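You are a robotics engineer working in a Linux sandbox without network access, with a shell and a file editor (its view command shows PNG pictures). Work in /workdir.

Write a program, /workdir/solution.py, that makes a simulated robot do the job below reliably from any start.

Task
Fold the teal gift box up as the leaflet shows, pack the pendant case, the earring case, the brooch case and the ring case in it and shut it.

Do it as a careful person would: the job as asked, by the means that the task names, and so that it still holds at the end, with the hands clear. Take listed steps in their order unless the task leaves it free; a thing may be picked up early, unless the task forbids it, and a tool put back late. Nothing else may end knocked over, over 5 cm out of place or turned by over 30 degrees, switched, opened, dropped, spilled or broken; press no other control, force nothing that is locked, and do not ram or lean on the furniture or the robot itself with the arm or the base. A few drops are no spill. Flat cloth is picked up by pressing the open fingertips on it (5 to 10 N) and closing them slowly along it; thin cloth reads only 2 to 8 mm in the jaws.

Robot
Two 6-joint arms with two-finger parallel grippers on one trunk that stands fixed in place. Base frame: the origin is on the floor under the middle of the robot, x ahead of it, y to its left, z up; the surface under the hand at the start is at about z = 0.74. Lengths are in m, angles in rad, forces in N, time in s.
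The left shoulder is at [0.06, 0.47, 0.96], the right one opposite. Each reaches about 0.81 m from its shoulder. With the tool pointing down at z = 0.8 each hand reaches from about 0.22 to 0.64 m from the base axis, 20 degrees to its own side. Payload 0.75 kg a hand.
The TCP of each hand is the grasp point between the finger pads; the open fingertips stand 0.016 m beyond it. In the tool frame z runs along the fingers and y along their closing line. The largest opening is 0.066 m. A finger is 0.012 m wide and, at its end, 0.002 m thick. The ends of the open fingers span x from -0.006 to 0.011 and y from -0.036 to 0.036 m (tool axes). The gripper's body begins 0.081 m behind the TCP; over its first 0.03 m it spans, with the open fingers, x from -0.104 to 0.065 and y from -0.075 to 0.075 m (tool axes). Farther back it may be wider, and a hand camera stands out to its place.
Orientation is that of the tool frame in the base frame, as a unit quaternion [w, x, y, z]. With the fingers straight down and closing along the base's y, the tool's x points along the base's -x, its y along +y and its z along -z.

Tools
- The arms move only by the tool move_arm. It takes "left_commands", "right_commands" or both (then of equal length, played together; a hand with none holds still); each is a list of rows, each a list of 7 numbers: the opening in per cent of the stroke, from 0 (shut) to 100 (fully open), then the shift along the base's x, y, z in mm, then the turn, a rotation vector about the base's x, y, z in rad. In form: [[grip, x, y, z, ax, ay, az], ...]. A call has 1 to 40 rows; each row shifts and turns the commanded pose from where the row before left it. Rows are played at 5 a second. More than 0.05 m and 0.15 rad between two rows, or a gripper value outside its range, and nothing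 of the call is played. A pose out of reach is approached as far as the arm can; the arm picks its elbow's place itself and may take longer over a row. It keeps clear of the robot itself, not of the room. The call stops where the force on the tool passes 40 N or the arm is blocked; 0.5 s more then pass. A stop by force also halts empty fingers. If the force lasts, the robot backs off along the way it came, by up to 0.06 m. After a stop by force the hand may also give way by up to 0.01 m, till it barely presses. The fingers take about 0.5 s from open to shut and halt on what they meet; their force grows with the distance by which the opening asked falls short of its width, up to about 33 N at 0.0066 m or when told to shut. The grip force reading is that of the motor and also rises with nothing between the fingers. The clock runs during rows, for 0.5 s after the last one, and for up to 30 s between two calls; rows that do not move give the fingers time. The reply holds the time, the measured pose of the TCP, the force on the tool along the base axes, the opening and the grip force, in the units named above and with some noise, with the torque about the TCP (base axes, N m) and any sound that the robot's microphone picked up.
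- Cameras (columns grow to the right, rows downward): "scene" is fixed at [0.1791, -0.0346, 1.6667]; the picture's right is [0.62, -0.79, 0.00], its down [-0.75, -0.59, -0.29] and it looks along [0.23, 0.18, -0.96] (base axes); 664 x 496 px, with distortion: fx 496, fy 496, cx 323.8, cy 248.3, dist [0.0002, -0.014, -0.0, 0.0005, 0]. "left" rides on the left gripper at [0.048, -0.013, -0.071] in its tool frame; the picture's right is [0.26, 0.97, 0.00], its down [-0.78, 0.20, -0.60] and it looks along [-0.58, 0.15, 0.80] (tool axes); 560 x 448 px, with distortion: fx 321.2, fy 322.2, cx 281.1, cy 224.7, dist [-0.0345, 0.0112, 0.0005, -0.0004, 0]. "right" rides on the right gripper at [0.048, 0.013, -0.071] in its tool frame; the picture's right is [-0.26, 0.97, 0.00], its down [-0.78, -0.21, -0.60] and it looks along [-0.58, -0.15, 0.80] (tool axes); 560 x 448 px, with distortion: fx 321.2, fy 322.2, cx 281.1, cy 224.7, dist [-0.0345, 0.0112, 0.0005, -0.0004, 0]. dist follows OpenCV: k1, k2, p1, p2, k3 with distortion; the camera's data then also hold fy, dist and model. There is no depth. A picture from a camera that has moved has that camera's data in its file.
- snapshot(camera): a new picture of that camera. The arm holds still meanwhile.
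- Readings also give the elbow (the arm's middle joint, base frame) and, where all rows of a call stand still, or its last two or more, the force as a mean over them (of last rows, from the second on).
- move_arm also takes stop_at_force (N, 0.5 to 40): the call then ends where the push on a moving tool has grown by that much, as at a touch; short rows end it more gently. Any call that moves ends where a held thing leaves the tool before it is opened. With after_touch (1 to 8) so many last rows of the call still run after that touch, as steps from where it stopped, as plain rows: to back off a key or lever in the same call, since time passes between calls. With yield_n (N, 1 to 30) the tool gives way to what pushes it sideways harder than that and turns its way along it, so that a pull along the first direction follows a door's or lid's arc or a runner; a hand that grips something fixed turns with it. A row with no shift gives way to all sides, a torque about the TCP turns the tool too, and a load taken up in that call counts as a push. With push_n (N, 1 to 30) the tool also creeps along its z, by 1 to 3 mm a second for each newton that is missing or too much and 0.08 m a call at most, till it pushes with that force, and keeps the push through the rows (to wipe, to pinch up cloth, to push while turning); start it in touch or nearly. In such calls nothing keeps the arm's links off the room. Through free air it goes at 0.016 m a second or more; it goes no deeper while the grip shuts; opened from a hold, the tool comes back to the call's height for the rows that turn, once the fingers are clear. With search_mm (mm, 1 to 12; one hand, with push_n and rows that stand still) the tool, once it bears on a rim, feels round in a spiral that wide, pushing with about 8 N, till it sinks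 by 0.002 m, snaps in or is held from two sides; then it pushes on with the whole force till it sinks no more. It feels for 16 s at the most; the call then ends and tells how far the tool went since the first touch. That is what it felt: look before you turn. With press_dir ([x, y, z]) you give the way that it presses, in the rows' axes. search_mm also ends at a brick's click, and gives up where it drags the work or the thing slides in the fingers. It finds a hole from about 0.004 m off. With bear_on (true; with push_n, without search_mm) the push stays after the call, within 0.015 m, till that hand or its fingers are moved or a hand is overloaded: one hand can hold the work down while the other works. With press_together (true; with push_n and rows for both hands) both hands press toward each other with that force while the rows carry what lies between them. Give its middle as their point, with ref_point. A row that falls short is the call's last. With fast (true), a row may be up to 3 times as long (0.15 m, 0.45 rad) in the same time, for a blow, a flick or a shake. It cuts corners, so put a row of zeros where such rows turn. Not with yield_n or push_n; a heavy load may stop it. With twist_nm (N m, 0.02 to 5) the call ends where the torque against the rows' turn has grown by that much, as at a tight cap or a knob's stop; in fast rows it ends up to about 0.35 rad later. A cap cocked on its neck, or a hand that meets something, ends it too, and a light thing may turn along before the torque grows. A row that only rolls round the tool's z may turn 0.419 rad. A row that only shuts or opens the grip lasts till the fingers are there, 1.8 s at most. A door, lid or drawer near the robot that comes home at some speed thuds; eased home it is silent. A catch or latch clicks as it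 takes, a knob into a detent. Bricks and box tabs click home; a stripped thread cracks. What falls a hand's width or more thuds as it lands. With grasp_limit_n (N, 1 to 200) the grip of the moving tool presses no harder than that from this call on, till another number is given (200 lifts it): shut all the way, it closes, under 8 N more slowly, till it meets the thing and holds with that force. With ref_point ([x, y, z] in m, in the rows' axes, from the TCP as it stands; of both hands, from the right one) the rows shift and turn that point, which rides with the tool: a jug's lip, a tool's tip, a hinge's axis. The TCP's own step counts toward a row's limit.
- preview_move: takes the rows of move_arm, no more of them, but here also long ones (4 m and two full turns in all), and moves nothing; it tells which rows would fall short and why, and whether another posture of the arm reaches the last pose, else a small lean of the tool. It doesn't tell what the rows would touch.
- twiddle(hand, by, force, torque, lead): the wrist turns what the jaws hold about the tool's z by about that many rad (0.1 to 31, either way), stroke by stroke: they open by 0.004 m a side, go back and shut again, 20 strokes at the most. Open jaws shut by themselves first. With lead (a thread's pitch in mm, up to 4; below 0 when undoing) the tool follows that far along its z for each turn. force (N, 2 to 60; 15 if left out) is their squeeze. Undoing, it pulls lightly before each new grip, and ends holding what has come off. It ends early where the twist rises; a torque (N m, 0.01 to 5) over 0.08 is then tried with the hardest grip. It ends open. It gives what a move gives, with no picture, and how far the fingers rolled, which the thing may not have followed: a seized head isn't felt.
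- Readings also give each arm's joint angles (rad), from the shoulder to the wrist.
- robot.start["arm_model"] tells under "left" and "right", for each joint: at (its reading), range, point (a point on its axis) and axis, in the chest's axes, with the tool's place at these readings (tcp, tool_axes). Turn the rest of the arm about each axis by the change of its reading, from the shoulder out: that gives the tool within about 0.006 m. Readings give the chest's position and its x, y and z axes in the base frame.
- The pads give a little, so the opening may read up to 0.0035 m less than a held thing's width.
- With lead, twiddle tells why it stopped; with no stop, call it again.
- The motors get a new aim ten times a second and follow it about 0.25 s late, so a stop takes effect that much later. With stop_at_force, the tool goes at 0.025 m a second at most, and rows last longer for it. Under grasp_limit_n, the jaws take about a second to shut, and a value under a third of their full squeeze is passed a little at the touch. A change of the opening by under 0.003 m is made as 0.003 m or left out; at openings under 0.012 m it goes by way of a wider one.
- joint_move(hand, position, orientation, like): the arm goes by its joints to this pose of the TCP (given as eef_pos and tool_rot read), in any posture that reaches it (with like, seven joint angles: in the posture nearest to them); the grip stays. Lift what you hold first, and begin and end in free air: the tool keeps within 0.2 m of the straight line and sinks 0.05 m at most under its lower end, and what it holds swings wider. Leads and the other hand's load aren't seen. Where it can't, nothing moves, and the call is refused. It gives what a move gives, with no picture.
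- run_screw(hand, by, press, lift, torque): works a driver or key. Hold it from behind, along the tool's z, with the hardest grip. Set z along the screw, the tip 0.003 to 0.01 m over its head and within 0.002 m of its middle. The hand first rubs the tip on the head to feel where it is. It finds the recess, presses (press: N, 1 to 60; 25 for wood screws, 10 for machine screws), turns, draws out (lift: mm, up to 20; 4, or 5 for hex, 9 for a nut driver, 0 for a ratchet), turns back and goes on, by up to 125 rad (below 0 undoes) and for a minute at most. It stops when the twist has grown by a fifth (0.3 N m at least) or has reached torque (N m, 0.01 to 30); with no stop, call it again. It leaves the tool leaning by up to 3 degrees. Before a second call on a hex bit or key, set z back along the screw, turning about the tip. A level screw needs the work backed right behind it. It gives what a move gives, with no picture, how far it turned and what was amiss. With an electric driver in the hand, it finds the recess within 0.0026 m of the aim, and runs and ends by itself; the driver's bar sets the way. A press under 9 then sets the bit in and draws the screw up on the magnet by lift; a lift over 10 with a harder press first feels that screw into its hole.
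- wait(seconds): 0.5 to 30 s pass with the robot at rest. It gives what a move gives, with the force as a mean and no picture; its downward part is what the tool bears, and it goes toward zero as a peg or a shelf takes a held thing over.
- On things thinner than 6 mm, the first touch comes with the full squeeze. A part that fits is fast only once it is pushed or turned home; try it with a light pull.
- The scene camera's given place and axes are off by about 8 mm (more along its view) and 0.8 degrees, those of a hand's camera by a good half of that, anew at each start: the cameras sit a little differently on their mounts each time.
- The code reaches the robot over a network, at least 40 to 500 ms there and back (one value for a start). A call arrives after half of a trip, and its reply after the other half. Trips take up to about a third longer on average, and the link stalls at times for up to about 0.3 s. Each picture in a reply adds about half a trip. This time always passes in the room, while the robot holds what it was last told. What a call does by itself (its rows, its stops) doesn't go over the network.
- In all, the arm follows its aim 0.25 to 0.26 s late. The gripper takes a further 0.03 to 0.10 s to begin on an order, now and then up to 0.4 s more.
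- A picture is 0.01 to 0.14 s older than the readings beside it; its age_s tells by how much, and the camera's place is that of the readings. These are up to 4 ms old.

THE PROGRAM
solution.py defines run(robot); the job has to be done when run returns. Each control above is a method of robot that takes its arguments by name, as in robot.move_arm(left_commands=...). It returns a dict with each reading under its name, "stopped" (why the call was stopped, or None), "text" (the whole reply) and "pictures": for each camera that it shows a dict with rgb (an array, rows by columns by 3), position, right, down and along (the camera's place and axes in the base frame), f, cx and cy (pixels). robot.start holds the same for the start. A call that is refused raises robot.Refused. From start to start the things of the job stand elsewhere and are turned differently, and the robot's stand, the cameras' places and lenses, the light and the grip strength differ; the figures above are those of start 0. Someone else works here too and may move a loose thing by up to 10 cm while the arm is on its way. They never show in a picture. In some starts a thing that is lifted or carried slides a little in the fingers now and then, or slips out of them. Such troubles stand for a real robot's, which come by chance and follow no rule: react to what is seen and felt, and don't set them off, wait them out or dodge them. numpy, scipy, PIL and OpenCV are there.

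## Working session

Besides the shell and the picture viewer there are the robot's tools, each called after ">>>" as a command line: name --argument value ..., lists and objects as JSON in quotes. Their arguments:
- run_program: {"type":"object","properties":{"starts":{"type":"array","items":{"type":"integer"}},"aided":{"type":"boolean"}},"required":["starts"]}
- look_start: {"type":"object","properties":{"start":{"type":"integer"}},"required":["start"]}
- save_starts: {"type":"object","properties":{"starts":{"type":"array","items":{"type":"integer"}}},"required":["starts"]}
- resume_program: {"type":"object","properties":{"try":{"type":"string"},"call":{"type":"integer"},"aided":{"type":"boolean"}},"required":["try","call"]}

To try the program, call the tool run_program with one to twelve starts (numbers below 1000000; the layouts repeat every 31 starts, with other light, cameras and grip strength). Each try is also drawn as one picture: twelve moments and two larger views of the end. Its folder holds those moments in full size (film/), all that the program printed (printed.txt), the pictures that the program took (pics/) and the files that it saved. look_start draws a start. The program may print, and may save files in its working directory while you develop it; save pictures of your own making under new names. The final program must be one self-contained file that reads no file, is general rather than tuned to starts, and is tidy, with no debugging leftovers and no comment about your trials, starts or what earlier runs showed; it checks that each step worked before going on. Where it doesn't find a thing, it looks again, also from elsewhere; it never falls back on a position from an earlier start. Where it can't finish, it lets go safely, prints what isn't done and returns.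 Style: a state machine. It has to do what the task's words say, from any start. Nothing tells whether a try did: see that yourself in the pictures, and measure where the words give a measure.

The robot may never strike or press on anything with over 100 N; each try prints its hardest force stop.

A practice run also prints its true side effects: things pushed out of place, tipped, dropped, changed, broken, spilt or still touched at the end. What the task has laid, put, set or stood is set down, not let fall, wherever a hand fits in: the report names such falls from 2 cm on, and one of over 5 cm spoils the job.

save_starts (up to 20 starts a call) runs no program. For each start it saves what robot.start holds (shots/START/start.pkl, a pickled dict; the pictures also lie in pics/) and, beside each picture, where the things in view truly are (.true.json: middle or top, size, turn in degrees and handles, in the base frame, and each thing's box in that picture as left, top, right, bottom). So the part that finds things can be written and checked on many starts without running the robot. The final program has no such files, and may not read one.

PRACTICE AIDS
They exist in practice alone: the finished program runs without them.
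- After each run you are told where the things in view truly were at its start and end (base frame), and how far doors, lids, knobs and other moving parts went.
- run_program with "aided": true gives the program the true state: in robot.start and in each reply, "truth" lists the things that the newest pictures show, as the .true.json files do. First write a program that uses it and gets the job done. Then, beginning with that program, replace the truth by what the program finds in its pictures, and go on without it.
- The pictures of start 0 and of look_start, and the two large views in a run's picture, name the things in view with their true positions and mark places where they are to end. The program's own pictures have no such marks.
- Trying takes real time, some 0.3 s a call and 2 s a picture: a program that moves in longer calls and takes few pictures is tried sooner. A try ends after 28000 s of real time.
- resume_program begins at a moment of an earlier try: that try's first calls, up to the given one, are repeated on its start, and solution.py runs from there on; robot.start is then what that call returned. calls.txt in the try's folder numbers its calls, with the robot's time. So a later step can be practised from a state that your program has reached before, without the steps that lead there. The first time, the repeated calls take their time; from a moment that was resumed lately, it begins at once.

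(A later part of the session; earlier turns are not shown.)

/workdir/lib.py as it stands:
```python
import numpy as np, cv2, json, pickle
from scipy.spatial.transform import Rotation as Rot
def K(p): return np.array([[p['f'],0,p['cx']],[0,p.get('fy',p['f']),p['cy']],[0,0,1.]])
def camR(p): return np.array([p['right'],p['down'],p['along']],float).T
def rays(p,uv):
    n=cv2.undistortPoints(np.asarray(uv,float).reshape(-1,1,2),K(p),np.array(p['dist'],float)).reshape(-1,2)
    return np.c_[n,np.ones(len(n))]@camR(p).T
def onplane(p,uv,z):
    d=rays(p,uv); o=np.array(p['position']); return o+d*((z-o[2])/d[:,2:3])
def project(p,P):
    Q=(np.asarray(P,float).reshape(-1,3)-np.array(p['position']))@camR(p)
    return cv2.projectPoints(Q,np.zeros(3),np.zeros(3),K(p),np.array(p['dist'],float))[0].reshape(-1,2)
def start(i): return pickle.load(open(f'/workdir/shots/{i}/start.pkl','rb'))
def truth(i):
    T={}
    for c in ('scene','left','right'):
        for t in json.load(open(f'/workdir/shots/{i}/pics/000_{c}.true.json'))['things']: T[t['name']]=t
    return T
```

```bash
cd /workdir && cut -c1-230 runs/054_start14/log.txt | grep -vE "^ *[0-9]+   [fh] " | head -120
```

```text
  2  case s pend 1.00 [ 408.2 -236.1    5.5] ([0.412, -0.235, 0.752], 6.0, 0)
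  2  case s earr 0.96 [ 490.8 -233.7   -3.8] ([0.494, -0.232, 0.752], -4.0, 0)
  2  case s broo 1.00 [ 407.2 -155.4   -1.6] ([0.409, -0.155, 0.752], -1.0, 0)
  2  case s ring 0.97 [ 487.5 -154.1  100.3] ([0.491, -0.152, 0.752], 10.0, 0)
  5  look r ok 235/246 0.98 B 369 116 y-55.3   | T 374 113 741 y-55 t0  
  7  look r ok 232/237 0.99 B 371 116 y-55.0   | T 374 113 741 y-55 t0  
 10  look r ok 116/120 0.99 B 372 116 y-54.9   | T 374 113 741 y-55 t0  
 12  look r ok 263/270 0.98 B 372 116 y-54.9   | T 374 113 741 y-55 t0  
 14  look r ok 257/282 0.99 B 370 112 y-55.1   | T 374 113 741 y-55 t0  
 17  look l ok 146/155 0.99 B 375 110 y-55.5   | T 374 113 741 y-55 t0  
 19  look l ok 148/156 1.00 B 371 110 y-55.2   | T 374 113 741 y-55 t0  
 21  look l ok 173/190 0.99 B 372 110 y-55.2   | T 374 113 741 y-55 t0  
 23  look l ok 236/239 0.99 B 372 110 y-55.2   | T 374 113 741 y-55 t0  
 26  look l ok 218/239 0.98 B 371 110 y-55.1   | T 374 113 741 y-55 t0  
 29  look s ok 284/285 0.96 B 371 110 y-55.1   | T 374 113 741 y-55 t0  
 29  case s pend 1.00 [ 408.1 -238.5    6.2] ([0.412, -0.235, 0.752], 6.0, 0)
 29  case s earr 0.96 [ 490.5 -236.1   -3.8] ([0.494, -0.232, 0.752], -4.0, 0)
 29  case s broo 1.00 [ 407.2 -157.8   -1.9] ([0.409, -0.155, 0.752], -1.0, 0)
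 29  case s ring 0.98 [ 487.2 -156.6   10.4] ([0.491, -0.152, 0.752], 10.0, 0)
 29 == choose t=90
 29 PLAN 0s lift the left side left 0.40 [0.0, 0.0, 1.0] []  
 31  look l ok 121/125 0.99 B 372 111 y-55.0   | T 374 113 741 y-55 t0 Ls 0 
 33   grip 12 l [-97  -2   1] miss [-0.8 -2.2 -0.4] F [-8 -2 21] w 59.1 | T 373 114 741 y-55 t0 Ls 0
 37  look l ok 136/150 0.99 B 375 110 y-55.2 Ls 22 ['Ls 24(1187)'] | T 377 111 741 y-55 t0 Ls 21 
 37 == choose t=113
 37 PLAN 1s fold the left side up left 0.22 [2.758, 0.0, 0.559, 0.524, 1.0] [([51, -44, 19], [0.349, 5.236, 1.571])]  
 40  look r ok 64/67 1.00 B 373 109 y-55.4   | T 377 111 741 y-55 t0 Ls 21 
 45  look l ok 82/86 0.99 B 376 111 y-55.1   | T 377 112 741 y-55 t0 Ls 21 
 56  look l ok 168/195 0.97 B 379 110 y-55.9 Ls 76 ['Ls 75(1523)'] | T 380 111 742 y-56 t0 Ls 75 
 56 == choose t=151
 56 PLAN 0s lift the right side left 0.08 [0.0, 0.0, 1.0] []  
 58  look l ok 77/93 0.99 B 379 110 y-55.9   | T 380 111 742 y-56 t0 Rs 0 
 60   grip 12 l [97 -2  3] miss [ 0.2 -2.3  0.8] F [1 0 6] w 33.9 | T 374 122 741 y-57 t0 Rs 2
 64  look l ok 117/121 0.99 B 364 132 y-56.6 Rs 2 ['Rs 90(5088)', 'Rs 0(1100)'] | T 367 135 742 y-57 t0 Rs 5 
 64 == choose t=178
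 64 PLAN 0s lift the right side left 0.08 [-0.035, 0.0, -1.0] []  
 66  look l ok 118/120 0.99 B 365 134 y-56.9   | T 367 135 742 y-57 t0 Rs 5 
 68   grip 12 l [95 33  3] miss [-1.2 -2.1  0.8] F [7 0 7] w 37.0 | T 362 148 741 y-58 t0 Rs 8
 72  look l ok 98/99 0.98 B 355 154 y-57.9 Rs 16 ['Rs 63(4045)', 'Rs 18(1100)'] | T 357 156 741 y-58 t0 Rs 16 
 72 == choose t=209
 72 PLAN 1s fold the right side up right 0.24 [2.758, 0.03, 0.559, 0.262, -1.0] [([-46, 40, 19], [0.0, 0.0, 0.0])]  
 74  look l ok 113/127 0.99 B 355 155 y-57.9   | T 357 156 741 y-58 t0 Rs 16 
 79  look r ok 83/89 0.99 B 356 157 y-58.4   | T 357 156 741 y-58 t0 Rs 16 
 90  look r ok 194/227 0.98 B 352 157 y-58.9 Rs 74 ['Rs 75(1850)'] | T 356 159 741 y-59 t0 Rs 74 
 90 == choose t=244
 90 PLAN 1s fold the right front ear in right 0.22 [-0.262, -1.0] [([0, 89, 19], [0.0, 0.0, 1.571])]  
 93  look l ok 80/92 0.99 B 354 158 y-58.8   | T 356 159 741 y-59 t0 RF -6? 
 98  look r ok 52/59 0.96 B 355 157 y-58.7   | T 356 158 741 y-59 t0 RF -6 
100   grip 12.0 r [ 94 -93  23] miss [-1.8  1.6  0.1] F [ 5 -9  3] w 2.2 | T 356 158 741 y-59 t0 RF -5
103   grip 200 r [ 63 -62  33] miss [0.8 0.6 0.9] F [ 5 -9  1] w 26.3 | T 357 159 741 y-59 t0 RF 80
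108  look r ok 117/150 0.98 B 355 158 y-58.0 RF 77 ['RF 75(393)'] | T 357 159 742 y-59 t0 RF 80 
108 == choose t=293
108 PLAN 1s fold the left back ear in left 0.18 [0.0, -1.0] [([4, -87, 18], [0.349, 5.76, 0.0])]  
111  look r ok 57/76 0.99 B 354 160 y-57.7   | T 357 159 742 y-59 t0 LB -10 
116  look l ok 45/54 0.99 B 356 161 y-59.2   | T 358 161 742 y-59 t0 LB -10 
118   grip 12.0 l [-95  93  22] miss [ 2.6 -1.6 -0.7] F [-4 -3  4] w 2.2 | T 358 161 741 y-59 t0 LB -9
121   grip 200 l [-60  64  31] miss [ 0.7  0.1 -0.4] F [-3 -2  0] w 26.3 | T 359 161 742 y-59 t0 LB 83
126  look l ok 189/218 0.98 B 358 159 y-59.2 LB 84 ['LB 84(459)'] | T 358 161 742 y-59 t0 LB 83 
126 == choose t=341
126 PLAN 2s fold the right back ear in left 0.28 [0.0, -1.0] [([-3, -88, 19], [0.349, 4.189, 1.571])] 5 [312.9 129.4  -9.2]
128  look s ok 209/270 0.97 B 358 160 y-59.3   | T 358 161 742 y-59 t0 RB -6? 
128 PLAN 2s fold the right back ear in left 0.27 [0.0, -1.0] [([-39, -82, 21], [0.349, 4.189, 3.142])] 6 [327.6 129.5   0.7]
130  look r ok 102/119 0.99 B 357 160 y-59.5   | T 358 161 742 y-59 t0 RB -6 
132   grip 15 r [ 91 -29  25] miss [-1.5  1.2  1.9] F [ 3 -6  1] w 2.2 | T 357 163 742 y-59 t0 RB -6
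134   grip 200 r [104  -3  25] miss [2.4 0.3 1.6] F [  4 -11   2] w 30.2 | T 331 129 741 y-20 t0 RB -6
137  look r ok 87/138 0.98 B 330 127 y-19.9   | T 331 129 741 y-20 t0 RB -6? 
140  look l ok 129/148 0.97 B 328 128 y-19.8   | T 331 129 741 y-20 t0 RB -6 
142   grip 15 l [95 -2 24] miss [ 2.4 -2.   1.6] F [2 0 6] w 2.2 | T 331 129 741 y-20 t0 RB -6
144   grip 200 l [88 33 26] miss [ 2.5 -0.6  2.6] F [ 5 -1 -2] w 30.2 | T 330 133 742 y0 t0 RB -6
147  look l ok 85/114 0.98 B 327 132 y-0.3   | T 330 133 742 y0 t0 RB -6 
147 == choose t=390
147 PLAN 1s fold the right back ear in left 0.37 [0.0, -1.0] [([-43, -88, 19], [0.349, 4.189, 1.571])]  
150  look r ok 79/128 0.99 B 326 133 y0.3   | T 330 133 742 y0 t0 RB -6? 
155  look l ok 84/94 0.98 B 329 132 y-0.0   | T 331 134 742 y0 t0 RB -6 
157   grip 12.0 l [97 93 23] miss [ 0.8 -1.8  0.2] F [ 2 -1  5] w 2.2 | T 331 134 741 y0 t0 RB -6
160   grip 200 l [65 62 35] miss [ 2.6 -1.   1.9] F [ 4 -4 -2] w 26.3 | T 331 134 742 y0 t0 RB 80
164  look l ok 156/176 0.99 B 328 132 y-0.5 RB 82 ['RB 81(574)'] | T 331 134 742 y0 t0 RB 80 
164 == choose t=432
164 PLAN 1s fold the left front ear in right 0.28 [0.0, 1.0] [([5, 85, 18], [0.349, 0.0, 0.0])] 4 [388.2  87.4  19.5]
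166  look s ok 203/224 0.96 B 328 132 y-0.5   | T 331 134 742 y0 t0 LF -10? 
166 PLAN 1s fold the left front ear in right 0.28 [0.0, 1.0] [([5, 85, 18], [0.349, 0.0, 0.0])] 4 [388.2  87.4  19.5]
168  look l ok 121/145 0.97 B 327 132 y-0.4   | T 331 134 742 y0 t0 LF -10? 
170   grip 15 l [95 -1 25] miss [ 1.9 -0.6  2.7] F [2 0 5] w 2.2 | T 329 134 741 y-1 t0 LF -10?
172   grip 200 l [150 -16  26] miss [ 2.1 -3.2  2. ] F [ 6 -4 -3] w 30.2 | T 390 87 741 y19 t0 LF -10?
175  look l ok 164/181 0.98 B 387 86 y18.6   | T 390 87 741 y19 t0 LF -10? 
175 == choose t=457
175 PLAN 0s fold the left front ear in right 0.33 [0.0, 1.0] [([5, 85, 18], [0.349, 0.0, 0.0])]  
177  look l ok 60/64 0.99 B 387 87 y18.7   | T 390 87 741 y19 t0 LF -10? 
182  look r ok 46/56 0.98 B 388 88 y18.7   | T 390 87 741 y19 t0 LF -10 
184   grip 12.0 r [-96 -93  25] miss [1.6 1.3 2.7] F [-7 -7  3] w 2.2 | T 391 87 741 y19 t0 LF -8
187   grip 200 r [-62 -65  32] miss [-1.3 -0.9  0.5] F [ 2  1 -2] w 26.3 | T 391 87 741 y19 t0 LF 82
192  look r ok 220/237 0.96 B 389 86 y19.0 LF 83 ['LF 84(417)'] | T 391 87 741 y19 t0 LF 82 
192 == choose t=497
192 PLAN 0s lift the inner left 0.24 [0.0, 0.0, -1.0] [] 5 [358.6 131.3 -31. ]
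194  look s ok 327/388 0.96 B 389 86 y18.9   | T 391 87 741 y19 t0 fr 0? top 0? in -0? Ls 76? Rs 71? LF 82? 
194 PLAN 1s lift the inner left 0.24 [0.0, 0.0, -1.0] [] 5 [358.5 131.3 -31.1]
196  look l ok 125/132 0.98 B 387 85 y18.9   | T 391 87 741 y19 t0 fr 0 top 0 in -0? Ls 76? Rs 71 LF 82? 
198   grip 15 l [93 26 23] miss [-0.  -3.8  0.6] F [3 0 4] w 2.2 | T 388 86 742 y19 t0 fr 0 top 0 in -0? Ls 76 Rs 72 LF 82?
200   grip 200 l [72  0 24] miss [-0.8 -2.3  0.6] F [-3  3  2] w 30.2 | T 361 119 742 y-21 t0 fr 0 top 0 in -0? Ls 76 Rs 71 LF 82?
203  look l ok 121/142 0.98 B 358 118 y-21.1   | T 361 119 742 y-21 t0 fr 0 top 0 in -0 Ls 76 Rs 71 LF 82 
205  look l ok 51/56 0.99 B 358 118 y-20.9   | T 361 119 742 y-21 t0 fr 0 top 0 in -0? Ls 76 Rs 71 LF 82 
207   grip 15 l [-88  29  25] miss [ 3.5 -1.2  1.9] F [-2  1  5] w 2.2 | T 364 118 741 y-21 t0 fr 0 top 0 in -0? Ls 75 Rs 71 LF 82
209   grip 200 l [-87  55  25] miss [ 1.7 -3.2  0.7] F [-4  1  2] w 30.2 | T 362 129 742 y-31 t0 fr 0 top 0 in -0? Ls 75 Rs 71 LF 82
212  look l ok 205/236 0.97 B 359 128 y-31.3   | T 362 129 742 y-31 t0 fr 0 top 0 in -0 Ls 75 Rs 71? LF 82 
212 == choose t=539
212 PLAN 0s lift the inner left 0.39 [0.015, 0.0, -1.0] []  
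214  look l ok 95/124 0.98 B 360 129 y-31.5   | T 362 129 742 y-31 t0 fr 0 top 0 in -0 Ls 75 Rs 71 LF 82 
217   grip 12 l [ -16 -128    2] miss [-1.1 -4.9  0. ] F [ 1 -4  6] w 35.3 | T 367 133 742 y-32 t0 fr -0 top 0 in 2 Ls 75 Rs 71 LF 82
224  look l ok 56/82 0.97 B 370 140 y-32.8 top -3 in 26 ['top 0(2356) in 30(568)'] | T 374 141 742 y-33 t0 fr -0 top 0 in 5 Ls 75 Rs 71 LF 82 OFF [('in', 26, '5')]
224 == choose t=566
224 PLAN 1s fold the front up right 0.27 [1.658, -0.03, 0.384, 0.0, -1.0] [([2, 44, 18], [0.349, 1.047, 0.0])]  
226  look l ok 46/49 1.00 B 372 141 y-32.5   | T 374 141 742 y-33 t0 fr -0 top 0 in 5? Ls 75 Rs 71 LF 82 
231  look r FAIL 34/59 0.97 B 372 141 y-32.5   | T 374 141 741 y-33 t0 fr -0 top 0 in 5 Ls 75 Rs 71 LF 82? OFF [('in', 26, '5')]
232  look s ok 124/144 0.95 B 372 141 y-33.0   | T 374 141 741 y-33 t0 fr -0 top 0 in 5 Ls 75 Rs 71 LF 82? OFF [('in', 26, '5')]
242  look r ok 148/193 0.99 B 371 141 y-32.8 fr 1 top -2 in -1 ['fr 0(2782) top 0(949) in 0(707)'] | T 374 141 741 y-33 t0 fr 0 top -2 in 5 Ls 75 Rs 71 LF 82 OFF [('in', -1, '5')]
242 == choose t=599
242 PLAN 0s lift the inner left 0.40 [0.0, 0.0, -1.0] []  
245  look l ok 60/94 0.98 B 373 142 y-33.2   | T 374 141 741 y-33 t0 fr 0 top -2 in 5 Ls 75 Rs 71 LF 82 OFF [('in', -1, '5')]
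248   grip 12 l [  -3 -129    2] miss [-2.8 -5.6 -0.7] F [ 2 -4  6] w 35.3 | T 376 146 742 y-34 t0 fr -0 top 0 in 6 Ls 75 Rs 71 LF 82
255  look l ok 72/91 0.98 B 377 153 y-34.3 top 7 in 13 ['top 12(2997) in 18(666)'] | T 381 153 742 y-35 t0 fr -0 top 0 in 8 Ls 75 Rs 71 LF 82 OFF [('top', 7, '0')]
```

```bash
cd /workdir && awk '$1>=29 && $1<=37 || $1>=56 && $1<=72 || $1>=212 && $1<=224' runs/054_start14/log.txt | cut -c1-200; echo ......; awk '$1>=255' runs/054_start14/log.txt | grep -vE "^ *[0-9]+   [fh] " | cut -c1-230
```

```text
 29  look s ok 284/285 0.96 B 371 110 y-55.1   | T 374 113 741 y-55 t0  
 29  case s pend 1.00 [ 408.1 -238.5    6.2] ([0.412, -0.235, 0.752], 6.0, 0)
 29  case s earr 0.96 [ 490.5 -236.1   -3.8] ([0.494, -0.232, 0.752], -4.0, 0)
 29  case s broo 1.00 [ 407.2 -157.8   -1.9] ([0.409, -0.155, 0.752], -1.0, 0)
 29  case s ring 0.98 [ 487.2 -156.6   10.4] ([0.491, -0.152, 0.752], 10.0, 0)
 29 == choose t=90
 29 PLAN 0s lift the left side left 0.40 [0.0, 0.0, 1.0] []  
 31  look l ok 121/125 0.99 B 372 111 y-55.0   | T 374 113 741 y-55 t0 Ls 0 
 32   f [0] l [-98  -2   1] miss [-1.4 -2.3 -0.3] F [-9 -1 19] w 59.4 | T 373 115 741 y-55 t0 Ls 0
 33   grip 12 l [-97  -2   1] miss [-0.8 -2.2 -0.4] F [-8 -2 21] w 59.1 | T 373 114 741 y-55 t0 Ls 0
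 34   f [50] l [-90  -2  17] miss [-0.8 -2.2  0.1] F [-11  -2  20] w 52.6 | T 373 114 741 y-55 t0 Ls 51
 35   f [50] l [-96  -2  50] miss [-1.3 -1.5 -0.4] F [ 2  0 -3] w 65.8 | T 377 111 741 y-55 t0 Ls 21
 37  look l ok 136/150 0.99 B 375 110 y-55.2 Ls 22 ['Ls 24(1187)'] | T 377 111 741 y-55 t0 Ls 21 
 37 == choose t=113
 37 PLAN 1s fold the left side up left 0.22 [2.758, 0.0, 0.559, 0.524, 1.0] [([51, -44, 19], [0.349, 5.236, 1.571])]  
 56  look l ok 168/195 0.97 B 379 110 y-55.9 Ls 76 ['Ls 75(1523)'] | T 380 111 742 y-56 t0 Ls 75 
 56 == choose t=151
 56 PLAN 0s lift the right side left 0.08 [0.0, 0.0, 1.0] []  
 58  look l ok 77/93 0.99 B 379 110 y-55.9   | T 380 111 742 y-56 t0 Rs 0 
 59   f [0] l [98  0  2] miss [ 1.2 -0.2  0. ] F [12  2  9] w 60.2 | T 381 110 741 y-56 t0 Rs 1
 60   grip 12 l [97 -2  3] miss [ 0.2 -2.3  0.8] F [1 0 6] w 33.9 | T 374 122 741 y-57 t0 Rs 2
 61   f [50] l [83 -3  7] miss [ -6.5  -2.5 -10.4] F [2 0 0] w 4.2 | T 372 123 741 y-57 t0 Rs 5
 62   f [50] l [95 -1 50] miss [ 0.9 -1.4 -0.1] F [ 2  0 -2] w 65.5 | T 367 135 742 y-57 t0 Rs 5
 64  look l ok 117/121 0.99 B 364 132 y-56.6 Rs 2 ['Rs 90(5088)', 'Rs 0(1100)'] | T 367 135 742 y-57 t0 Rs 5 
 64 == choose t=178
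 64 PLAN 0s lift the right side left 0.08 [-0.035, 0.0, -1.0] []  
 66  look l ok 118/120 0.99 B 365 134 y-56.9   | T 367 135 742 y-57 t0 Rs 5 
 67   f [0] l [97 33  3] miss [ 0.6 -2.4  0.8] F [13  2  8] w 59.9 | T 367 135 741 y-57 t0 Rs 6
 68   grip 12 l [95 33  3] miss [-1.2 -2.1  0.8] F [7 0 7] w 37.0 | T 362 148 741 y-58 t0 Rs 8
 69   f [50] l [87 33 13] miss [-2.3 -2.3 -3.8] F [9 2 5] w 36.7 | T 359 151 741 y-58 t0 Rs 41
 70   f [50] l [96 33 50] miss [ 1.3 -1.7 -0.5] F [ 3  2 -2] w 66.1 | T 357 156 741 y-58 t0 Rs 16
 72  look l ok 98/99 0.98 B 355 154 y-57.9 Rs 16 ['Rs 63(4045)', 'Rs 18(1100)'] | T 357 156 741 y-58 t0 Rs 16 
 72 == choose t=209
 72 PLAN 1s fold the right side up right 0.24 [2.758, 0.03, 0.559, 0.262, -1.0] [([-46, 40, 19], [0.0, 0.0, 0.0])]  
212  look l ok 205/236 0.97 B 359 128 y-31.3   | T 362 129 742 y-31 t0 fr 0 top 0 in -0 Ls 75 Rs 71? LF 82 
212 == choose t=539
212 PLAN 0s lift the inner left 0.39 [0.015, 0.0, -1.0] []  
214  look l ok 95/124 0.98 B 360 129 y-31.5   | T 362 129 742 y-31 t0 fr 0 top 0 in -0 Ls 75 Rs 71 LF 82 
215   f [0, 0] l [ -16 -128    2] miss [-0.6 -2.1  1. ] F [-2  1  2] w 66.1 | T 362 129 742 y-31 t0 fr 0 top 0 in -0 Ls 75 Rs 71 LF 82
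216   f [0, 0] l [ -16 -126    1] miss [-0.8 -2.3 -0.7] F [ 2 -1  6] w 59.1 | T 361 128 742 y-31 t0 fr -0 top 0 in -0 Ls 75 Rs 71 LF 82
217   grip 12 l [ -16 -128    2] miss [-1.1 -4.9  0. ] F [ 1 -4  6] w 35.3 | T 367 133 742 y-32 t0 fr -0 top 0 in 2 Ls 75 Rs 71 LF 82
218   f [0, 17] l [ -17 -126    6] miss [-1.5 -3.9 -1.6] F [ 6 -5  4] w 34.4 | T 367 134 741 y-32 t0 fr -0 top 4 in 8 Ls 75 Rs 71 LF 82
219   f [0, 33] l [ -16 -125   10] miss [-1.4 -4.4 -2.4] F [ 7 -5  5] w 34.4 | T 368 134 741 y-32 t0 fr -0 top 10 in 14 Ls 75 Rs 71 LF 82
220   f [0, 50] l [ -16 -118   14] miss [-0.6 -1.7 -2.6] F [ 1 -1  6] w 33.3 | T 371 138 742 y-33 t0 fr -0 top 12 in 22 Ls 75 Rs 71 LF 82
221   f [0, 50] l [ -14 -125   23] miss [ 1.  -3.5  2.7] F [ 3 -1 -3] w 65.8 | T 374 141 742 y-33 t0 fr -0 top 0 in 5 Ls 75 Rs 71 LF 82
222   f [0, 50] l [ -14 -126   50] miss [ 0.6 -3.8  0.4] F [ 0  0 -3] w 65.8 | T 374 141 742 y-33 t0 fr -0 top 0 in 5 Ls 75 Rs 71 LF 82
224  look l ok 56/82 0.97 B 370 140 y-32.8 top -3 in 26 ['top 0(2356) in 30(568)'] | T 374 141 742 y-33 t0 fr -0 top 0 in 5 Ls 75 Rs 71 LF 82 OFF [('in', 26, '5')]
224 == choose t=566
224 PLAN 1s fold the front up right 0.27 [1.658, -0.03, 0.384, 0.0, -1.0] [([2, 44, 18], [0.349, 1.047, 0.0])]  
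......
255  look l ok 72/91 0.98 B 377 153 y-34.3 top 7 in 13 ['top 12(2997) in 18(666)'] | T 381 153 742 y-35 t0 fr -0 top 0 in 8 Ls 75 Rs 71 LF 82 OFF [('top', 7, '0')]
255 == choose t=634
255 PLAN 1s fold the front up right 0.23 [1.658, -0.03, 0.559, 0.262, -1.0] [([2, 44, 18], [0.349, 1.047, 0.0])]  
257  look l ok 47/52 1.00 B 379 153 y-34.3   | T 381 153 742 y-35 t0 fr -0 top 0 in 8? Ls 75 Rs 71 LF 82 OFF [('top', 7, '0')]
262  look r ok 56/79 0.98 B 377 153 y-34.1   | T 381 153 741 y-35 t0 fr -0 top 0 in 8 Ls 75 Rs 71 LF 82? 
270  look r ok 197/258 0.97 B 378 154 y-35.1 fr 52 top 3 in 1 ['fr 54(5103) top 3(4717) in 0(4017)'] | T 381 153 741 y-35 t0 fr 47 top 1 in 10 Ls 73 Rs 70? LF 82 OFF [('in', 1, '10')]
270 == choose t=666
270 PLAN 1s crease the inner wall left 0.06 [0.0, 0.262, 1.0] [([38, 93, 19], [0.349, 1.047, 1.571])] 13 [ 317.9  169.4 -165.1]
272  look s ok 247/357 0.94 B 378 154 y-35.1   | T 381 153 741 y-35 t0 fr 47? top 1? in 10? Ls 73 Rs 70? LF 82? 
272 PLAN 1s crease the inner wall left 0.06 [0.0, 0.262, 1.0] [([38, 93, 19], [0.349, 1.047, 1.571])] 13 [ 318.   169.3 -165.1]
274  look l ok 98/114 0.98 B 377 154 y-34.5   | T 381 153 741 y-35 t0 fr 47 top 1 in 10 Ls 73 Rs 70 LF 82 OFF [('in', 2, '10')]
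276   grip 15 l [-88 -33  24] miss [ 3.3 -2.5  0.6] F [-3  0  1] w 2.2 | T 382 152 742 y-34 t0 fr 47 top 1 in 10 Ls 74 Rs 70 LF 82
278   grip 200 l [-21  66  25] miss [ 0.2 -2.5  0.9] F [-4  1  2] w 30.2 | T 319 164 742 y-164 t0 fr 47 top 1 in 10 Ls 74 Rs 70 LF 82
281  look l ok 57/82 0.99 B 316 163 y-164.5   | T 319 164 742 y-164 t0 fr 47 top 1 in 10 Ls 74 Rs 70 LF 82 OFF [('in', 2, '10')]
281 == choose t=697
281 PLAN 1s crease the inner wall left 0.30 [0.0, 0.262, 1.0] [([38, 93, 19], [0.349, 1.047, 1.571])]  
284  look r ok 84/92 0.99 B 317 164 y-164.7   | T 319 164 742 y-164 t0 fr 47? top 1? in 10? Ls 74 Rs 70 LF 82? 
289  look l ok 100/141 0.98 B 318 167 y-164.4   | T 319 166 741 y-164 t0 fr 47 top 1 in 10 Ls 74? Rs 70 LF 82 OFF [('in', 3, '10')]
291   grip 200.0 l [  0 -98  48] miss [0.3 4.5 0.4] F [ 3 -4  4] w 1.7 | T 319 166 741 y-164 t0 fr 55 top -2 in 5 Ls 74? Rs 70 LF 82
299   grip 200 l [ -1 -96  48] miss [-0.6  5.9  3.2] F [-4  4 -2] w 25.8 | T 319 166 741 y-164 t0 fr 48 top 1 in 36 Ls 74? Rs 70 LF 82
304  look l ok 152/187 0.96 B 319 166 y-164.2 fr 44 top 37 in 2 ['fr 45(3224) top 36(1901) in 0(1583)'] | T 319 165 742 y-164 t0 fr 48 top 1 in 36 Ls 74 Rs 70 LF 82 OFF [('top', 37, '1'), ('in', 2, '36')]
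304 == choose t=739
304 PLAN 1s crease the inner wall left 0.33 [0.0, 0.0, 1.0] [([35, 95, 18], [0.349, 1.571, 0.0])]  
307  look r ok 57/58 1.00 B 317 165 y-164.4   | T 319 165 742 y-164 t0 fr 48? top 1? in 36? Ls 74 Rs 70 LF 82? 
312  look l ok 41/58 0.99 B 318 168 y-164.1   | T 320 168 741 y-164 t0 fr 47 top 1 in 36 Ls 74? Rs 70 LF 82 OFF [('top', 37, '1'), ('in', 2, '36')]
314   grip 200.0 l [  1 -97  49] miss [0.9 1.3 1.6] F [ 0 -8 12] w 2.0 | T 320 168 741 y-164 t0 fr 52 top 0 in 33 Ls 74? Rs 70 LF 82
322   grip 200 l [  1 -94  47] miss [1.4 5.6 5.3] F [ 0  2 -1] w 25.8 | T 320 168 741 y-164 t0 fr 48 top 1 in 40 Ls 74? Rs 70 LF 82
327  look l ok 181/212 0.98 B 316 167 y-164.2 fr 38 top 52 in -2 ['fr 36(3340) top 54(2931) in 0(3368)'] | T 319 167 742 y-164 t0 fr 48 top 1 in 40 Ls 74? Rs 70 LF 82 OFF [('fr', 38, '48'), ('top', 52, '1'), ('in', -2, '40')]
327 == choose t=780
327 PLAN 1s crease the inner wall left 0.33 [0.0, 0.0, 1.0] [([35, 95, 18], [0.349, 1.571, 0.0])]  
330  look r ok 59/62 1.00 B 318 167 y-164.5   | T 319 167 742 y-164 t0 fr 48? top 1? in 40? Ls 74 Rs 70 LF 82? 
335  look l ok 45/61 0.99 B 323 170 y-164.3   | T 320 169 741 y-164 t0 fr 47 top 1 in 40 Ls 74? Rs 70 LF 82 OFF [('fr', 38, '47'), ('top', 51, '1'), ('in', -1, '40')]
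337   grip 200.0 l [ -1 -97  45] miss [-0.8  1.8  1.4] F [-1 -6  8] w 2.0 | T 320 169 741 y-164 t0 fr 49 top 0 in 40 Ls 74? Rs 70 LF 82
345   grip 200 l [ -1 -94  45] miss [-0.7  5.9  4.6] F [-1  2 -1] w 25.8 | T 320 169 741 y-164 t0 fr 48 top 1 in 41 Ls 74? Rs 70 LF 82
350  look l ok 161/185 0.98 B 317 167 y-164.2 fr 38 top 52 in -2 ['fr 36(4841) top 54(4076) in 0(4401)'] | T 320 168 741 y-164 t0 fr 48 top 1 in 41 Ls 74 Rs 70 LF 82 OFF [('fr', 38, '48'), ('top', 52, '1'), ('in', -2, '41')]
350 == choose t=821
350 PLAN 1s crease the inner wall left 0.32 [0.0, 0.0, 1.0] [([35, 95, 18], [0.349, 1.571, 0.0])]  
353  look r ok 58/59 0.99 B 319 168 y-164.5   | T 320 168 741 y-164 t0 fr 48? top 1? in 41? Ls 74 Rs 70 LF 82? 
358  look l ok 41/58 0.99 B 323 170 y-164.2   | T 321 169 741 y-164 t0 fr 48 top 1 in 41 Ls 74? Rs 70 LF 82 OFF [('fr', 39, '48'), ('top', 51, '1'), ('in', -1, '41')]
360   grip 200.0 l [  0 -96  47] miss [0.1 2.3 2.5] F [ 0 -6  9] w 2.0 | T 321 169 741 y-164 t0 fr 51 top 0 in 39 Ls 74? Rs 70 LF 82
368   grip 200 l [  0 -94  46] miss [0.2 5.3 4.9] F [-1  2 -2] w 25.8 | T 321 169 741 y-164 t0 fr 48 top 1 in 42 Ls 74? Rs 70 LF 82
373  look l ok 159/176 0.98 B 318 168 y-164.1 fr 50 top 3 in 39 ['fr 54(4146) top 0(5356) in 36(2870)'] | T 321 169 742 y-164 t0 fr 48 top 1 in 42 Ls 74 Rs 70 LF 82 
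373 == choose t=861
373 PLAN 2s fold the inner wall down left 0.09 [0.015, 0.559, 0.262, 1.0] [([2, 51, 21], [0.698, 1.047, 3.142]), ([79, -56, 60], [0.698, 1.047, 1.571])] 3 [ 362.5  183.4 -154.1]
375  look s ok 236/255 0.98 B 318 168 y-164.1   | T 321 169 742 y-164 t0 fr 48 top 1 in 42 Ls 74 Rs 70? LF 82 
375 PLAN 2s fold the inner wall down left 0.09 [0.015, 0.559, 0.262, 1.0] [([2, 51, 21], [0.698, 1.047, 3.142]), ([79, -56, 60], [0.698, 1.047, 1.571])] 3 [ 362.6  183.3 -154.1]
377  look l ok 75/79 0.99 B 320 167 y-164.4   | T 321 169 742 y-164 t0 fr 48 top 1 in 42 Ls 74 Rs 70? LF 82 
379   grip 15 l [-90   4  23] miss [1.6 3.5 1.6] F [ 0 -2  3] w 2.2 | T 318 168 742 y-164 t0 fr 48 top 1 in 42 Ls 74 Rs 70? LF 82
381   grip 200 l [-136  -17   25] miss [0.3 3.5 2.9] F [ 5 -5  1] w 30.2 | T 361 184 742 y-154 t0 fr 47 top 1 in 42 Ls 74 Rs 70? LF 82
384  look l ok 152/207 0.98 B 358 185 y-154.2   | T 361 184 742 y-154 t0 fr 47 top 1 in 42 Ls 74 Rs 70 LF 82 
384 == choose t=886
384 PLAN 1s fold the inner wall down left 0.14 [0.015, 0.559, 0.262, 1.0] [([2, 51, 21], [0.698, 1.047, 3.142]), ([79, -56, 60], [0.698, 1.047, 1.571])]  
387  look r ok 93/125 0.99 B 358 184 y-154.7   | T 361 184 742 y-154 t0 fr 47 top 1 in 42? Ls 74 Rs 70 LF 82 
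392  look l FAIL 42/78 0.96 B 358 184 y-154.7   | T 362 185 741 y-154 t0 fr 47 top 1 in 42 Ls 74 Rs 70 LF 82 
393  look s ok 258/284 0.95 B 358 184 y-154.7   | T 362 185 741 y-154 t0 fr 47 top 1 in 42 Ls 74 Rs 70 LF 82 
400 TROUBLE the left hand was stopped: stopped in row 2 (left hand): the force on the tool passed its limit at 42 N (the readings are from after the stop); the commanded pose is now the measured one
402   grip 200 l [-15 -50  44] miss [ 0.3 -0.7 -0. ] F [ 1 -3  0] w 50.7 | T 363 185 741 y-155 t0 fr 95 top 9 in 69 Ls 73 Rs 73 LF 106
405   grip 200 r [-3 41  7] miss [ 0.1  0.1 -0.1] F [-2 -2  1] w 0.0 | T 364 184 741 y-155 t0 fr 56 top 1 in 42 Ls 73 Rs 73 LF 82
408  look s ok 290/366 0.94 B 360 179 y-155.8   | T 362 180 742 y-155 t0 fr 54 top 1 in 42 Ls 73 Rs 73? LF 82 OFF [('fr', 47, '54')]
410  look l ok 265/305 0.96 B 360 180 y-155.6 fr 50 top 40 in 4 ['fr 54(2978) top 36(1036) in 0(1511)'] | T 362 180 742 y-155 t0 fr 54 top 1 in 42 Ls 73 Rs 73 LF 82 OFF [('top', 40, '1'), ('in', 4, '42')]
410 == choose t=928
410 PLAN 1s crease the inner wall left 0.29 [0.0, 0.0, 1.0] [([37, 93, 21], [0.698, 1.047, 3.142])]  
412  look r ok 96/133 0.99 B 360 179 y-155.6   | T 362 180 741 y-155 t0 fr 54? top 1 in 42 Ls 73? Rs 74 LF 82? OFF [('top', 40, '1'), ('in', 4, '42')]
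417  look l ok 37/49 0.98 B 358 182 y-155.5   | T 365 184 741 y-155 t0 fr 54 top 1 in 42 Ls 73? Rs 74 LF 82 OFF [('top', 39, '1'), ('in', 5, '42')]
419   grip 200.0 l [  0 -92  49] miss [ 0.5 -0.9 -0.7] F [ 1 -4 12] w 2.0 | T 365 184 741 y-155 t0 fr 55 top 0 in 41 Ls 73? Rs 74 LF 82
427   grip 200 l [  0 -94  46] miss [0.5 2.1 2.3] F [-2  4 -2] w 25.8 | T 365 185 741 y-155 t0 fr 48 top 1 in 44 Ls 73? Rs 74 LF 82
432  look l ok 115/138 0.98 B 361 183 y-155.2 fr 48 top 4 in 42 ['fr 54(5854) top 0(1696) in 36(1142)'] | T 364 183 742 y-155 t0 fr 48 top 1 in 44 Ls 73 Rs 74 LF 82 
432 == choose t=968
432 PLAN 1s fold the inner wall down left 0.15 [0.015, 0.559, 0.262, 1.0] [([2, 51, 21], [0.698, 1.047, 3.142]), ([79, -56, 60], [0.698, 1.047, 1.571])]  
435  look r ok 76/126 0.99 B 363 183 y-155.2   | T 364 183 742 y-155 t0 fr 48 top 1 in 44? Ls 73 Rs 74 LF 82 
440  look l ok 49/76 0.96 B 366 186 y-155.7   | T 366 187 741 y-155 t0 fr 48 top 1 in 44 Ls 73 Rs 74 LF 82 
447 TROUBLE the left hand was stopped: stopped in row 2 (left hand): the force on the tool passed its limit at 48 N (the readings are from after the stop); the commanded pose is now the measured one
449   grip 200 l [-16 -53  44] miss [-0.   0.1  0.2] F [ 2 -2  1] w 37.5 | T 368 188 741 y-156 t0 fr 94 top 9 in 73 Ls 73 Rs 73 LF 104
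452   grip 200 r [-2 45  8] miss [ 0.1  0.1 -0. ] F [-3 -2  1] w 0.0 | T 368 188 741 y-156 t0 fr 59 top 1 in 46 Ls 73 Rs 73 LF 82
455  look s ok 293/380 0.95 B 364 183 y-156.6   | T 366 184 741 y-156 t0 fr 54 top 1 in 44 Ls 73 Rs 73? LF 82 OFF [('fr', 47, '54')]
457  look l ok 125/143 0.99 B 366 183 y-156.6 fr 54 top 36 in 1 ['fr 54(1685) top 36(761) in 0(737)'] | T 366 184 741 y-156 t0 fr 54 top 1 in 44 Ls 73 Rs 73 LF 82 OFF [('top', 36, '1'), ('in', 1, '44')]
457 == choose t=1013
457 PLAN 1s crease the inner wall left 0.29 [0.0, 0.0, 1.0] [([37, 93, 21], [0.698, 1.047, 3.142])]  
457 GIVE UP it did not work to crease the inner wall
459   grip 200 l [ -21 -197  137] miss [1.3 1.9 0. ] F [ 0  1 -1] w 65.5 | T 366 184 741 y-156 t0 fr 54 top 1 in 44 Ls 73 Rs 73 LF 82
END 462 {'lift the right side': 2, 'lift the inner': 2, 'fold the front up': 2, 'crease the inner wall': 6, 'fold the inner wall down': 2} ['the left hand was stopped: stopped in row 2 (left hand): the force on the tool passed its
```

```bash
cd /workdir && grep -n "def lift" -A32 ex.py dev1.py src_old2/*.py | grep -v "^--" | cut -c1-200 | head -90
```

```text
ex.py:36:def lift1(rig, c, us=(0, -35, 35), F=12):
ex.py-37-    B = rig.belief; A = B.angles()
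ex.py-38-    P = arrange(rig, choices(partial(lift_keys, c), A, u=millimetres(*us, best=us[0]), pitch=degrees(0, -15, 15, -30, 30, cost=0.01), flip=FLIPS), [n for n in PANELS if abs(A.get(n, 0)) < 5 *
ex.py-39-    K = P.stroke.make(B.angles()); s = P.side
ex.py-40-    make_way(rig, s, B.box() @ K[0].pose); reach_for(rig, s, K[0])
ex.py-41-    follow(rig, s, K[1:5], 0.025)
ex.py-42-    rig.grip(s, 0.0, grasp_limit_n=F); st(rig, s, 'shut')
ex.py-43-    follow(rig, s, [k._replace(opening=0.0) for k in K[5:11]], 0.025); st(rig, s, 'up')
ex.py-44-    rig.hands[s].opening = rig.hands[s].width
ex.py-45-    follow(rig, s, K[11:], 0.04, grasp_limit_n=200)
ex.py-46-    B.loosen("place", [6 * MM, 6 * MM, 0.03]); B.guess(c, set_after(50 * DEG), 8 * DEG); look(rig, s, [c])
ex.py-47-def sweep(rig, cs, spots, end=172 * DEG, us=(0, -30, 30), touched=(), N=15):
ex.py-48-    B = rig.belief; A = B.angles(); c = cs[0]
ex.py-49-    P = arrange(rig, choices(partial(sweep_keys, cs, end), A, u=millimetres(*us, best=us[0]), lean=degrees(22, 32, best=28), pitch=degrees(0, -15, 15, -30, 30, cost=0.006), flip=FLIPS), [*cs,
ex.py-50-    s = P.side; press(rig, OTHER[s], P.hold, N); st(rig, OTHER[s], 'hold')
ex.py-51-    reach_for(rig, s, P.stroke.keys[0]); sync(rig); K = P.stroke.make(B.angles()); n = len(K)
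ex.py-52-    follow(rig, s, K[1:2]); rig.settle(s); st(rig, s, 'down')
ex.py-53-    for part in (K[2:6], K[6:n - 3], K[n - 3:]):
ex.py-54-        both(rig, P, part, 0.04, N); st(rig, s, 'to %.0f' % (part[-1].angles[c] / DEG))
ex.py-55-    back = [k._replace(push=NO_PUSH) for k in K[:1:-1] if k.angles[c] > set_after(end) - 20 * DEG]
ex.py-56-    both(rig, P, back, 0.08, N); st(rig, s, 'back')
ex.py-57-    rig.move(s, shifted(rig.aim(s), 0.05 * EZ)); B.guess(c, set_after(end), 8 * DEG); B.loosen('place', [2 * MM, 2 * MM, 0.01]); sync(rig); look(rig, s, [c]); sync(rig)
ex.py-58-    unpress(rig, OTHER[s])
ex.py-59-def fold_ear(rig, c, spots, F=12):
ex.py-60-    B = rig.belief; A = B.angles()
ex.py-61-    P = arrange(rig, choices(partial(ear_keys, c), A, pitch=degrees(0, -15, 15), flip=FLIPS), [c, PANELS[c].parent], spots)
ex.py-62-    s = P.side; press(rig, OTHER[s], P.hold, 10)
ex.py-63-    reach_for(rig, s, P.stroke.keys[0]); K = P.stroke.make(B.angles())
ex.py-64-    follow(rig, s, K[:2]); rig.grip(s, 0.0, grasp_limit_n=F); st(rig, s, 'pinch')
ex.py-65-    for part in (K[2:6], K[6:11], K[11:]):
ex.py-66-        follow(rig, s, [k._replace(opening=0.0) for k in part], 0.06); st(rig, s, 'to %.0f' % (part[-1].angles[c] / DEG))
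ex.py-67-    back = [k._replace(opening=0.0) for k in K[::-1] if k.angles[c] > 80 * DEG]
ex.py-68-    follow(rig, s, back, 0.08); rig.grip(s, 0.02, grasp_limit_n=200); st(rig, s, 'back')
src_old2/e_strokes.py:60:def lift_keys(crease, u, pitch, flip, angles, end=50 * DEG, force=20.0):
src_old2/e_strokes.py-61-    """One finger stands on the blank, the other takes a flat panel by its edge; tilting the hand raises the edge."""
src_old2/e_strokes.py-62-    length, base = length_of(crease), fold_frame(crease, angles)
src_old2/e_strokes.py-63-    stand = np.array([-min(0.02, STROKE - length - 5 * MM), CARD / 2, u])
src_old2/e_strokes.py-64-
src_old2/e_strokes.py-65-    def key(angle, spare=0.0, height=0.0, push=0.0):
src_old2/e_strokes.py-66-        reach = edge_at(length, angle, u) + 0.5 * MM * radial(angle + SQUARE) - stand
src_old2/e_strokes.py-67-        width = min(np.linalg.norm(reach) + spare, STROKE)
src_old2/e_strokes.py-68-        pose = fork(stand + height * EY, width, INNER, -np.arctan2(reach[1], reach[0]), pitch, flip)
src_old2/e_strokes.py-69-        return Key(base @ pose, width, -push * EZ, {**angles, crease: angle})
src_old2/e_strokes.py-70-
src_old2/e_strokes.py-71-    return ([key(0, 4.5 * MM, 30 * MM), key(0, 4.5 * MM, 6 * MM), key(0, 4.5 * MM), key(0, 4.5 * MM, push=force),
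src_old2/e_strokes.py-72-             key(0, push=force)] + [key(angle, push=force) for angle in np.linspace(0, end, 7)[1:]]
src_old2/e_strokes.py-73-            + [key(end, STROKE, push=0.7 * force), key(end, STROKE), key(end, STROKE, 30 * MM)])
src_old2/e_strokes.py-74-
src_old2/e_strokes.py-75-
src_old2/e_strokes.py-76-def last_hinge(creases, angles):
src_old2/e_strokes.py-77-    """The hinge of the last of some panels in a row and its angle, in the fold frame of the first."""
src_old2/e_strokes.py-78-    hinge = (inverse(fold_frame(creases[0], angles)) @ fold_frame(creases[-1], angles))[:3, 3] * (1, 1, 0)
src_old2/e_strokes.py-79-    return hinge, sum(angles[name] for name in creases)
src_old2/e_strokes.py-80-
src_old2/e_strokes.py-81-
src_old2/e_strokes.py-82-def sweep_keys(creases, end, u, lean, pitch, flip, angles):
src_old2/e_strokes.py-83-    """The outer finger gets behind the raised edge of a row of panels and carries the first round to the end angle."""
src_old2/e_strokes.py-84-    length, start, base, keys = length_of(creases[-1]), angles[creases[0]], fold_frame(creases[0], angles), []
src_old2/e_strokes.py-85-    for turned in np.linspace(0, end - start, int((end - start) / (11 * DEG)) + 2):
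src_old2/e_strokes.py-86-        load = min(1, turned / (15 * DEG))
src_old2/e_strokes.py-87-        state = {**angles, creases[0]: start + turned, **{name: angles[name] + 7 * DEG * load for name in creases[1:]}}
src_old2/e_strokes.py-88-        hinge, angle = last_hinge(creases, state)
src_old2/e_strokes.py-89-        pose = behind(hinge, angle, length, 0.27 * length, u, FORK, OUTER, lean, pitch, flip)
src_old2/e_strokes.py-90-        keys.append(Key(base @ pose, FORK, base[:3, :3] @ radial(max(angle, 50 * DEG) + SQUARE) * 5 * load, state))
src_old2/e_strokes.py-91-    return coming_to(keys, 8 * MM * base[:3, 0])
src_old2/e_strokes.py-92-
```

```bash
cd /workdir && cat > t18.py <<'EOF'
import pickle,sys,numpy as np
np.set_printoptions(precision=3,suppress=True,linewidth=200)
C=pickle.load(open(sys.argv[1]+'/calls.pkl','rb'))
for n,name,kw,r in C:
    if n in map(int,sys.argv[3:]):
        s=sys.argv[2]
        rows=np.array(kw.get(s+'_commands',[]))
        print(n,name,{k:v for k,v in kw.items() if 'commands' not in k},len(rows),rows[:,1:].sum(0) if len(rows) else '')
        if len(rows): print('   dz',rows[:,3].round(1))
        print('   pos',r[s+'_eef_pos'],'F',r[s+'_ft_force'],'T',r[s+'_ft_torque'],'q',r[s+'_joint angles'],r[s+'_gripper_width'],r[s+'_gripper_force'])
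EOF
python3 t18.py runs/054_start14 left 30 32 33 57 59 60 213 215 216 217; cat an_fric.py | head -60
```

```text
30 move_arm {} 12 [  -4.544 -232.005 -124.043   -0.109   -0.049    0.884]
   dz [ -7.8  -7.7  -7.7  -7.7  -7.7  -7.6  -7.6  -7.6  -7.5  -7.5 -25.5 -22.2]
   pos [0.3193, 0.1908, 0.7868] F [0.5, -0.8, 2.1] T [0.09, 0.11, 0.0] q [0.841, 0.41, 0.0, 2.009, -0.056, 0.681, 1.44] 0.0661 0.0
32 move_arm {} 15 [ -1.409   1.957 -37.525   0.017   0.021   0.004]
   dz [-4.7 -4.7 -4.7 -4.7 -4.7 -3.  -2.9 -1.5 -1.5 -1.5 -1.5 -1.5 -1.5 -1.4  2.4]
   pos [0.3184, 0.1929, 0.7561] F [-6.4, 6.6, 18.6] T [-0.53, -0.31, 0.0] q [0.834, 0.49, 0.0, 2.014, -0.045, 0.607, 1.426] 0.0594 0.2
33 move_arm {'grasp_limit_n': 12} 1 [0. 0. 0. 0. 0. 0.]
   dz [0.]
   pos [0.3188, 0.1925, 0.756] F [-6.0, 5.1, 21.5] T [-0.33, -0.15, -0.05] q [0.834, 0.49, 0.0, 2.014, -0.047, 0.606, 1.426] 0.0591 10.0
57 move_arm {} 31 [ 165.218 -159.221  -82.639   -0.004   -0.803   -2.503]
   dz [-13.   -0.9  -0.9  -0.9  -0.8  -0.7  -0.8  -0.8  -0.8  -0.8  -0.8  -0.8  -0.8  -0.8  -0.8  -0.8  -0.8  -0.7  -0.7  -0.7  -0.7  -0.7  -0.7  -0.7  -0.7  -0.7  -0.7  -0.7  -0.7 -25.3 -22.9]
   pos [0.4353, 0.0264, 0.7858] F [1.5, -3.1, 0.5] T [0.13, 0.06, 0.0] q [0.892, 1.094, 0.0, 0.675, -0.068, 1.407, -1.667] 0.0658 0.1
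59 move_arm {} 15 [ -2.013   1.57  -26.914  -0.003   0.004   0.001]
   dz [-4.9 -4.9 -4.8 -4.4 -4.1 -3.  -2.9 -3.5 -3.5 -3.5 -3.5 -3.5 -3.5 -3.4 26.4]
   pos [0.4343, 0.0274, 0.7552] F [8.8, -8.9, 8.5] T [0.32, 0.21, -0.06] q [0.892, 1.133, 0.0, 0.705, -0.066, 1.339, -1.665] 0.0602 0.7
60 move_arm {'grasp_limit_n': 12} 1 [0. 0. 0. 0. 0. 0.]
   dz [0.]
   pos [0.4321, 0.0271, 0.7559] F [0.4, -1.4, 5.5] T [0.17, 0.1, 0.02] q [0.894, 1.127, 0.0, 0.714, -0.063, 1.339, -1.665] 0.0339 9.0
213 move_arm {} 13 [  44.456 -153.55   -79.598    0.632   -0.444   -0.432]
   dz [ -2.7  -1.8  -1.7  -1.8  -1.7  -1.7  -1.7  -1.7  -1.6  -1.6 -22.  -19.7 -19.7]
   pos [0.287, 0.0218, 0.79] F [1.0, -1.2, 1.0] T [0.11, 0.07, 0.01] q [1.136, 0.747, 0.0, 1.353, -0.101, 1.07, 0.604] 0.0661 0.0
215 move_arm {} 7 [  1.833   2.076 -30.132   0.      0.003  -0.009]
   dz [-4.8 -4.8 -4.8 -4.8 -4.8 -3.  -3. ]
   pos [0.2873, 0.0239, 0.7564] F [-1.5, 2.2, 2.0] T [0.09, 0.07, 0.03] q [1.134, 0.81, 0.0, 1.358, -0.105, 1.009, 0.6] 0.0661 0.1
216 move_arm {} 8 [ 0.479  3.216  2.822 -0.002  0.002  0.002]
   dz [-2.6 -2.6 -2.6 -2.5 -2.5 -2.5 -2.5 20.6]
   pos [0.2883, 0.0257, 0.7548] F [0.9, -1.5, 6.3] T [0.32, -0.07, 0.02] q [1.129, 0.813, 0.0, 1.356, -0.099, 1.011, 0.592] 0.0591 0.2
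217 move_arm {'grasp_limit_n': 12} 1 [0. 0. 0. 0. 0. 0.]
   dz [0.]
   pos [0.2867, 0.0237, 0.7555] F [-1.4, -3.5, 6.2] T [0.28, 0.07, 0.02] q [1.134, 0.812, 0.0, 1.358, -0.101, 1.007, 0.595] 0.0353 9.3
from lib import *; from kin import *
import glob
np.set_printoptions(precision=1,suppress=True,linewidth=200,formatter={'float':lambda x:'%6.1f'%x})
src=open('calib_arm.py').read(); exec(src[src.index('def axes'):src.index('data=[]')])
for f in sorted(glob.glob('runs/008*/T.pkl')):
    T=pickle.load(open(f,'rb'))
    for h in ('left','right'):
        t=[x for x in T if x[0]==h]
        e=np.array([x[2]-np.delete(x[5][h+'_joint angles'],2) for x in t])*1000; s=np.array([np.sign(x[2]-x[1]) for x in t]); g=np.array([grav(h,x[2]) for x in t]); n=np.array([x[3]+x[4] for x in t])
        print(f,h,len(t))
        for j in range(6):
            A=np.c_[np.ones(len(t)),s[:,j],g[:,j],s[:,j]*abs(g[:,j]),s[:,j]*(n==4)]
            c=np.linalg.lstsq(A,e[:,j],rcond=None)[0]; r=e[:,j]-A@c
            print('  ',j,c,'rms %.1f'%r.std(),'+ %.1f - %.1f'%(r[s[:,j]>0].std(),r[s[:,j]<0].std()),'g %.1f..%.1f'%(g[:,j].min(),g[:,j].max()))
```

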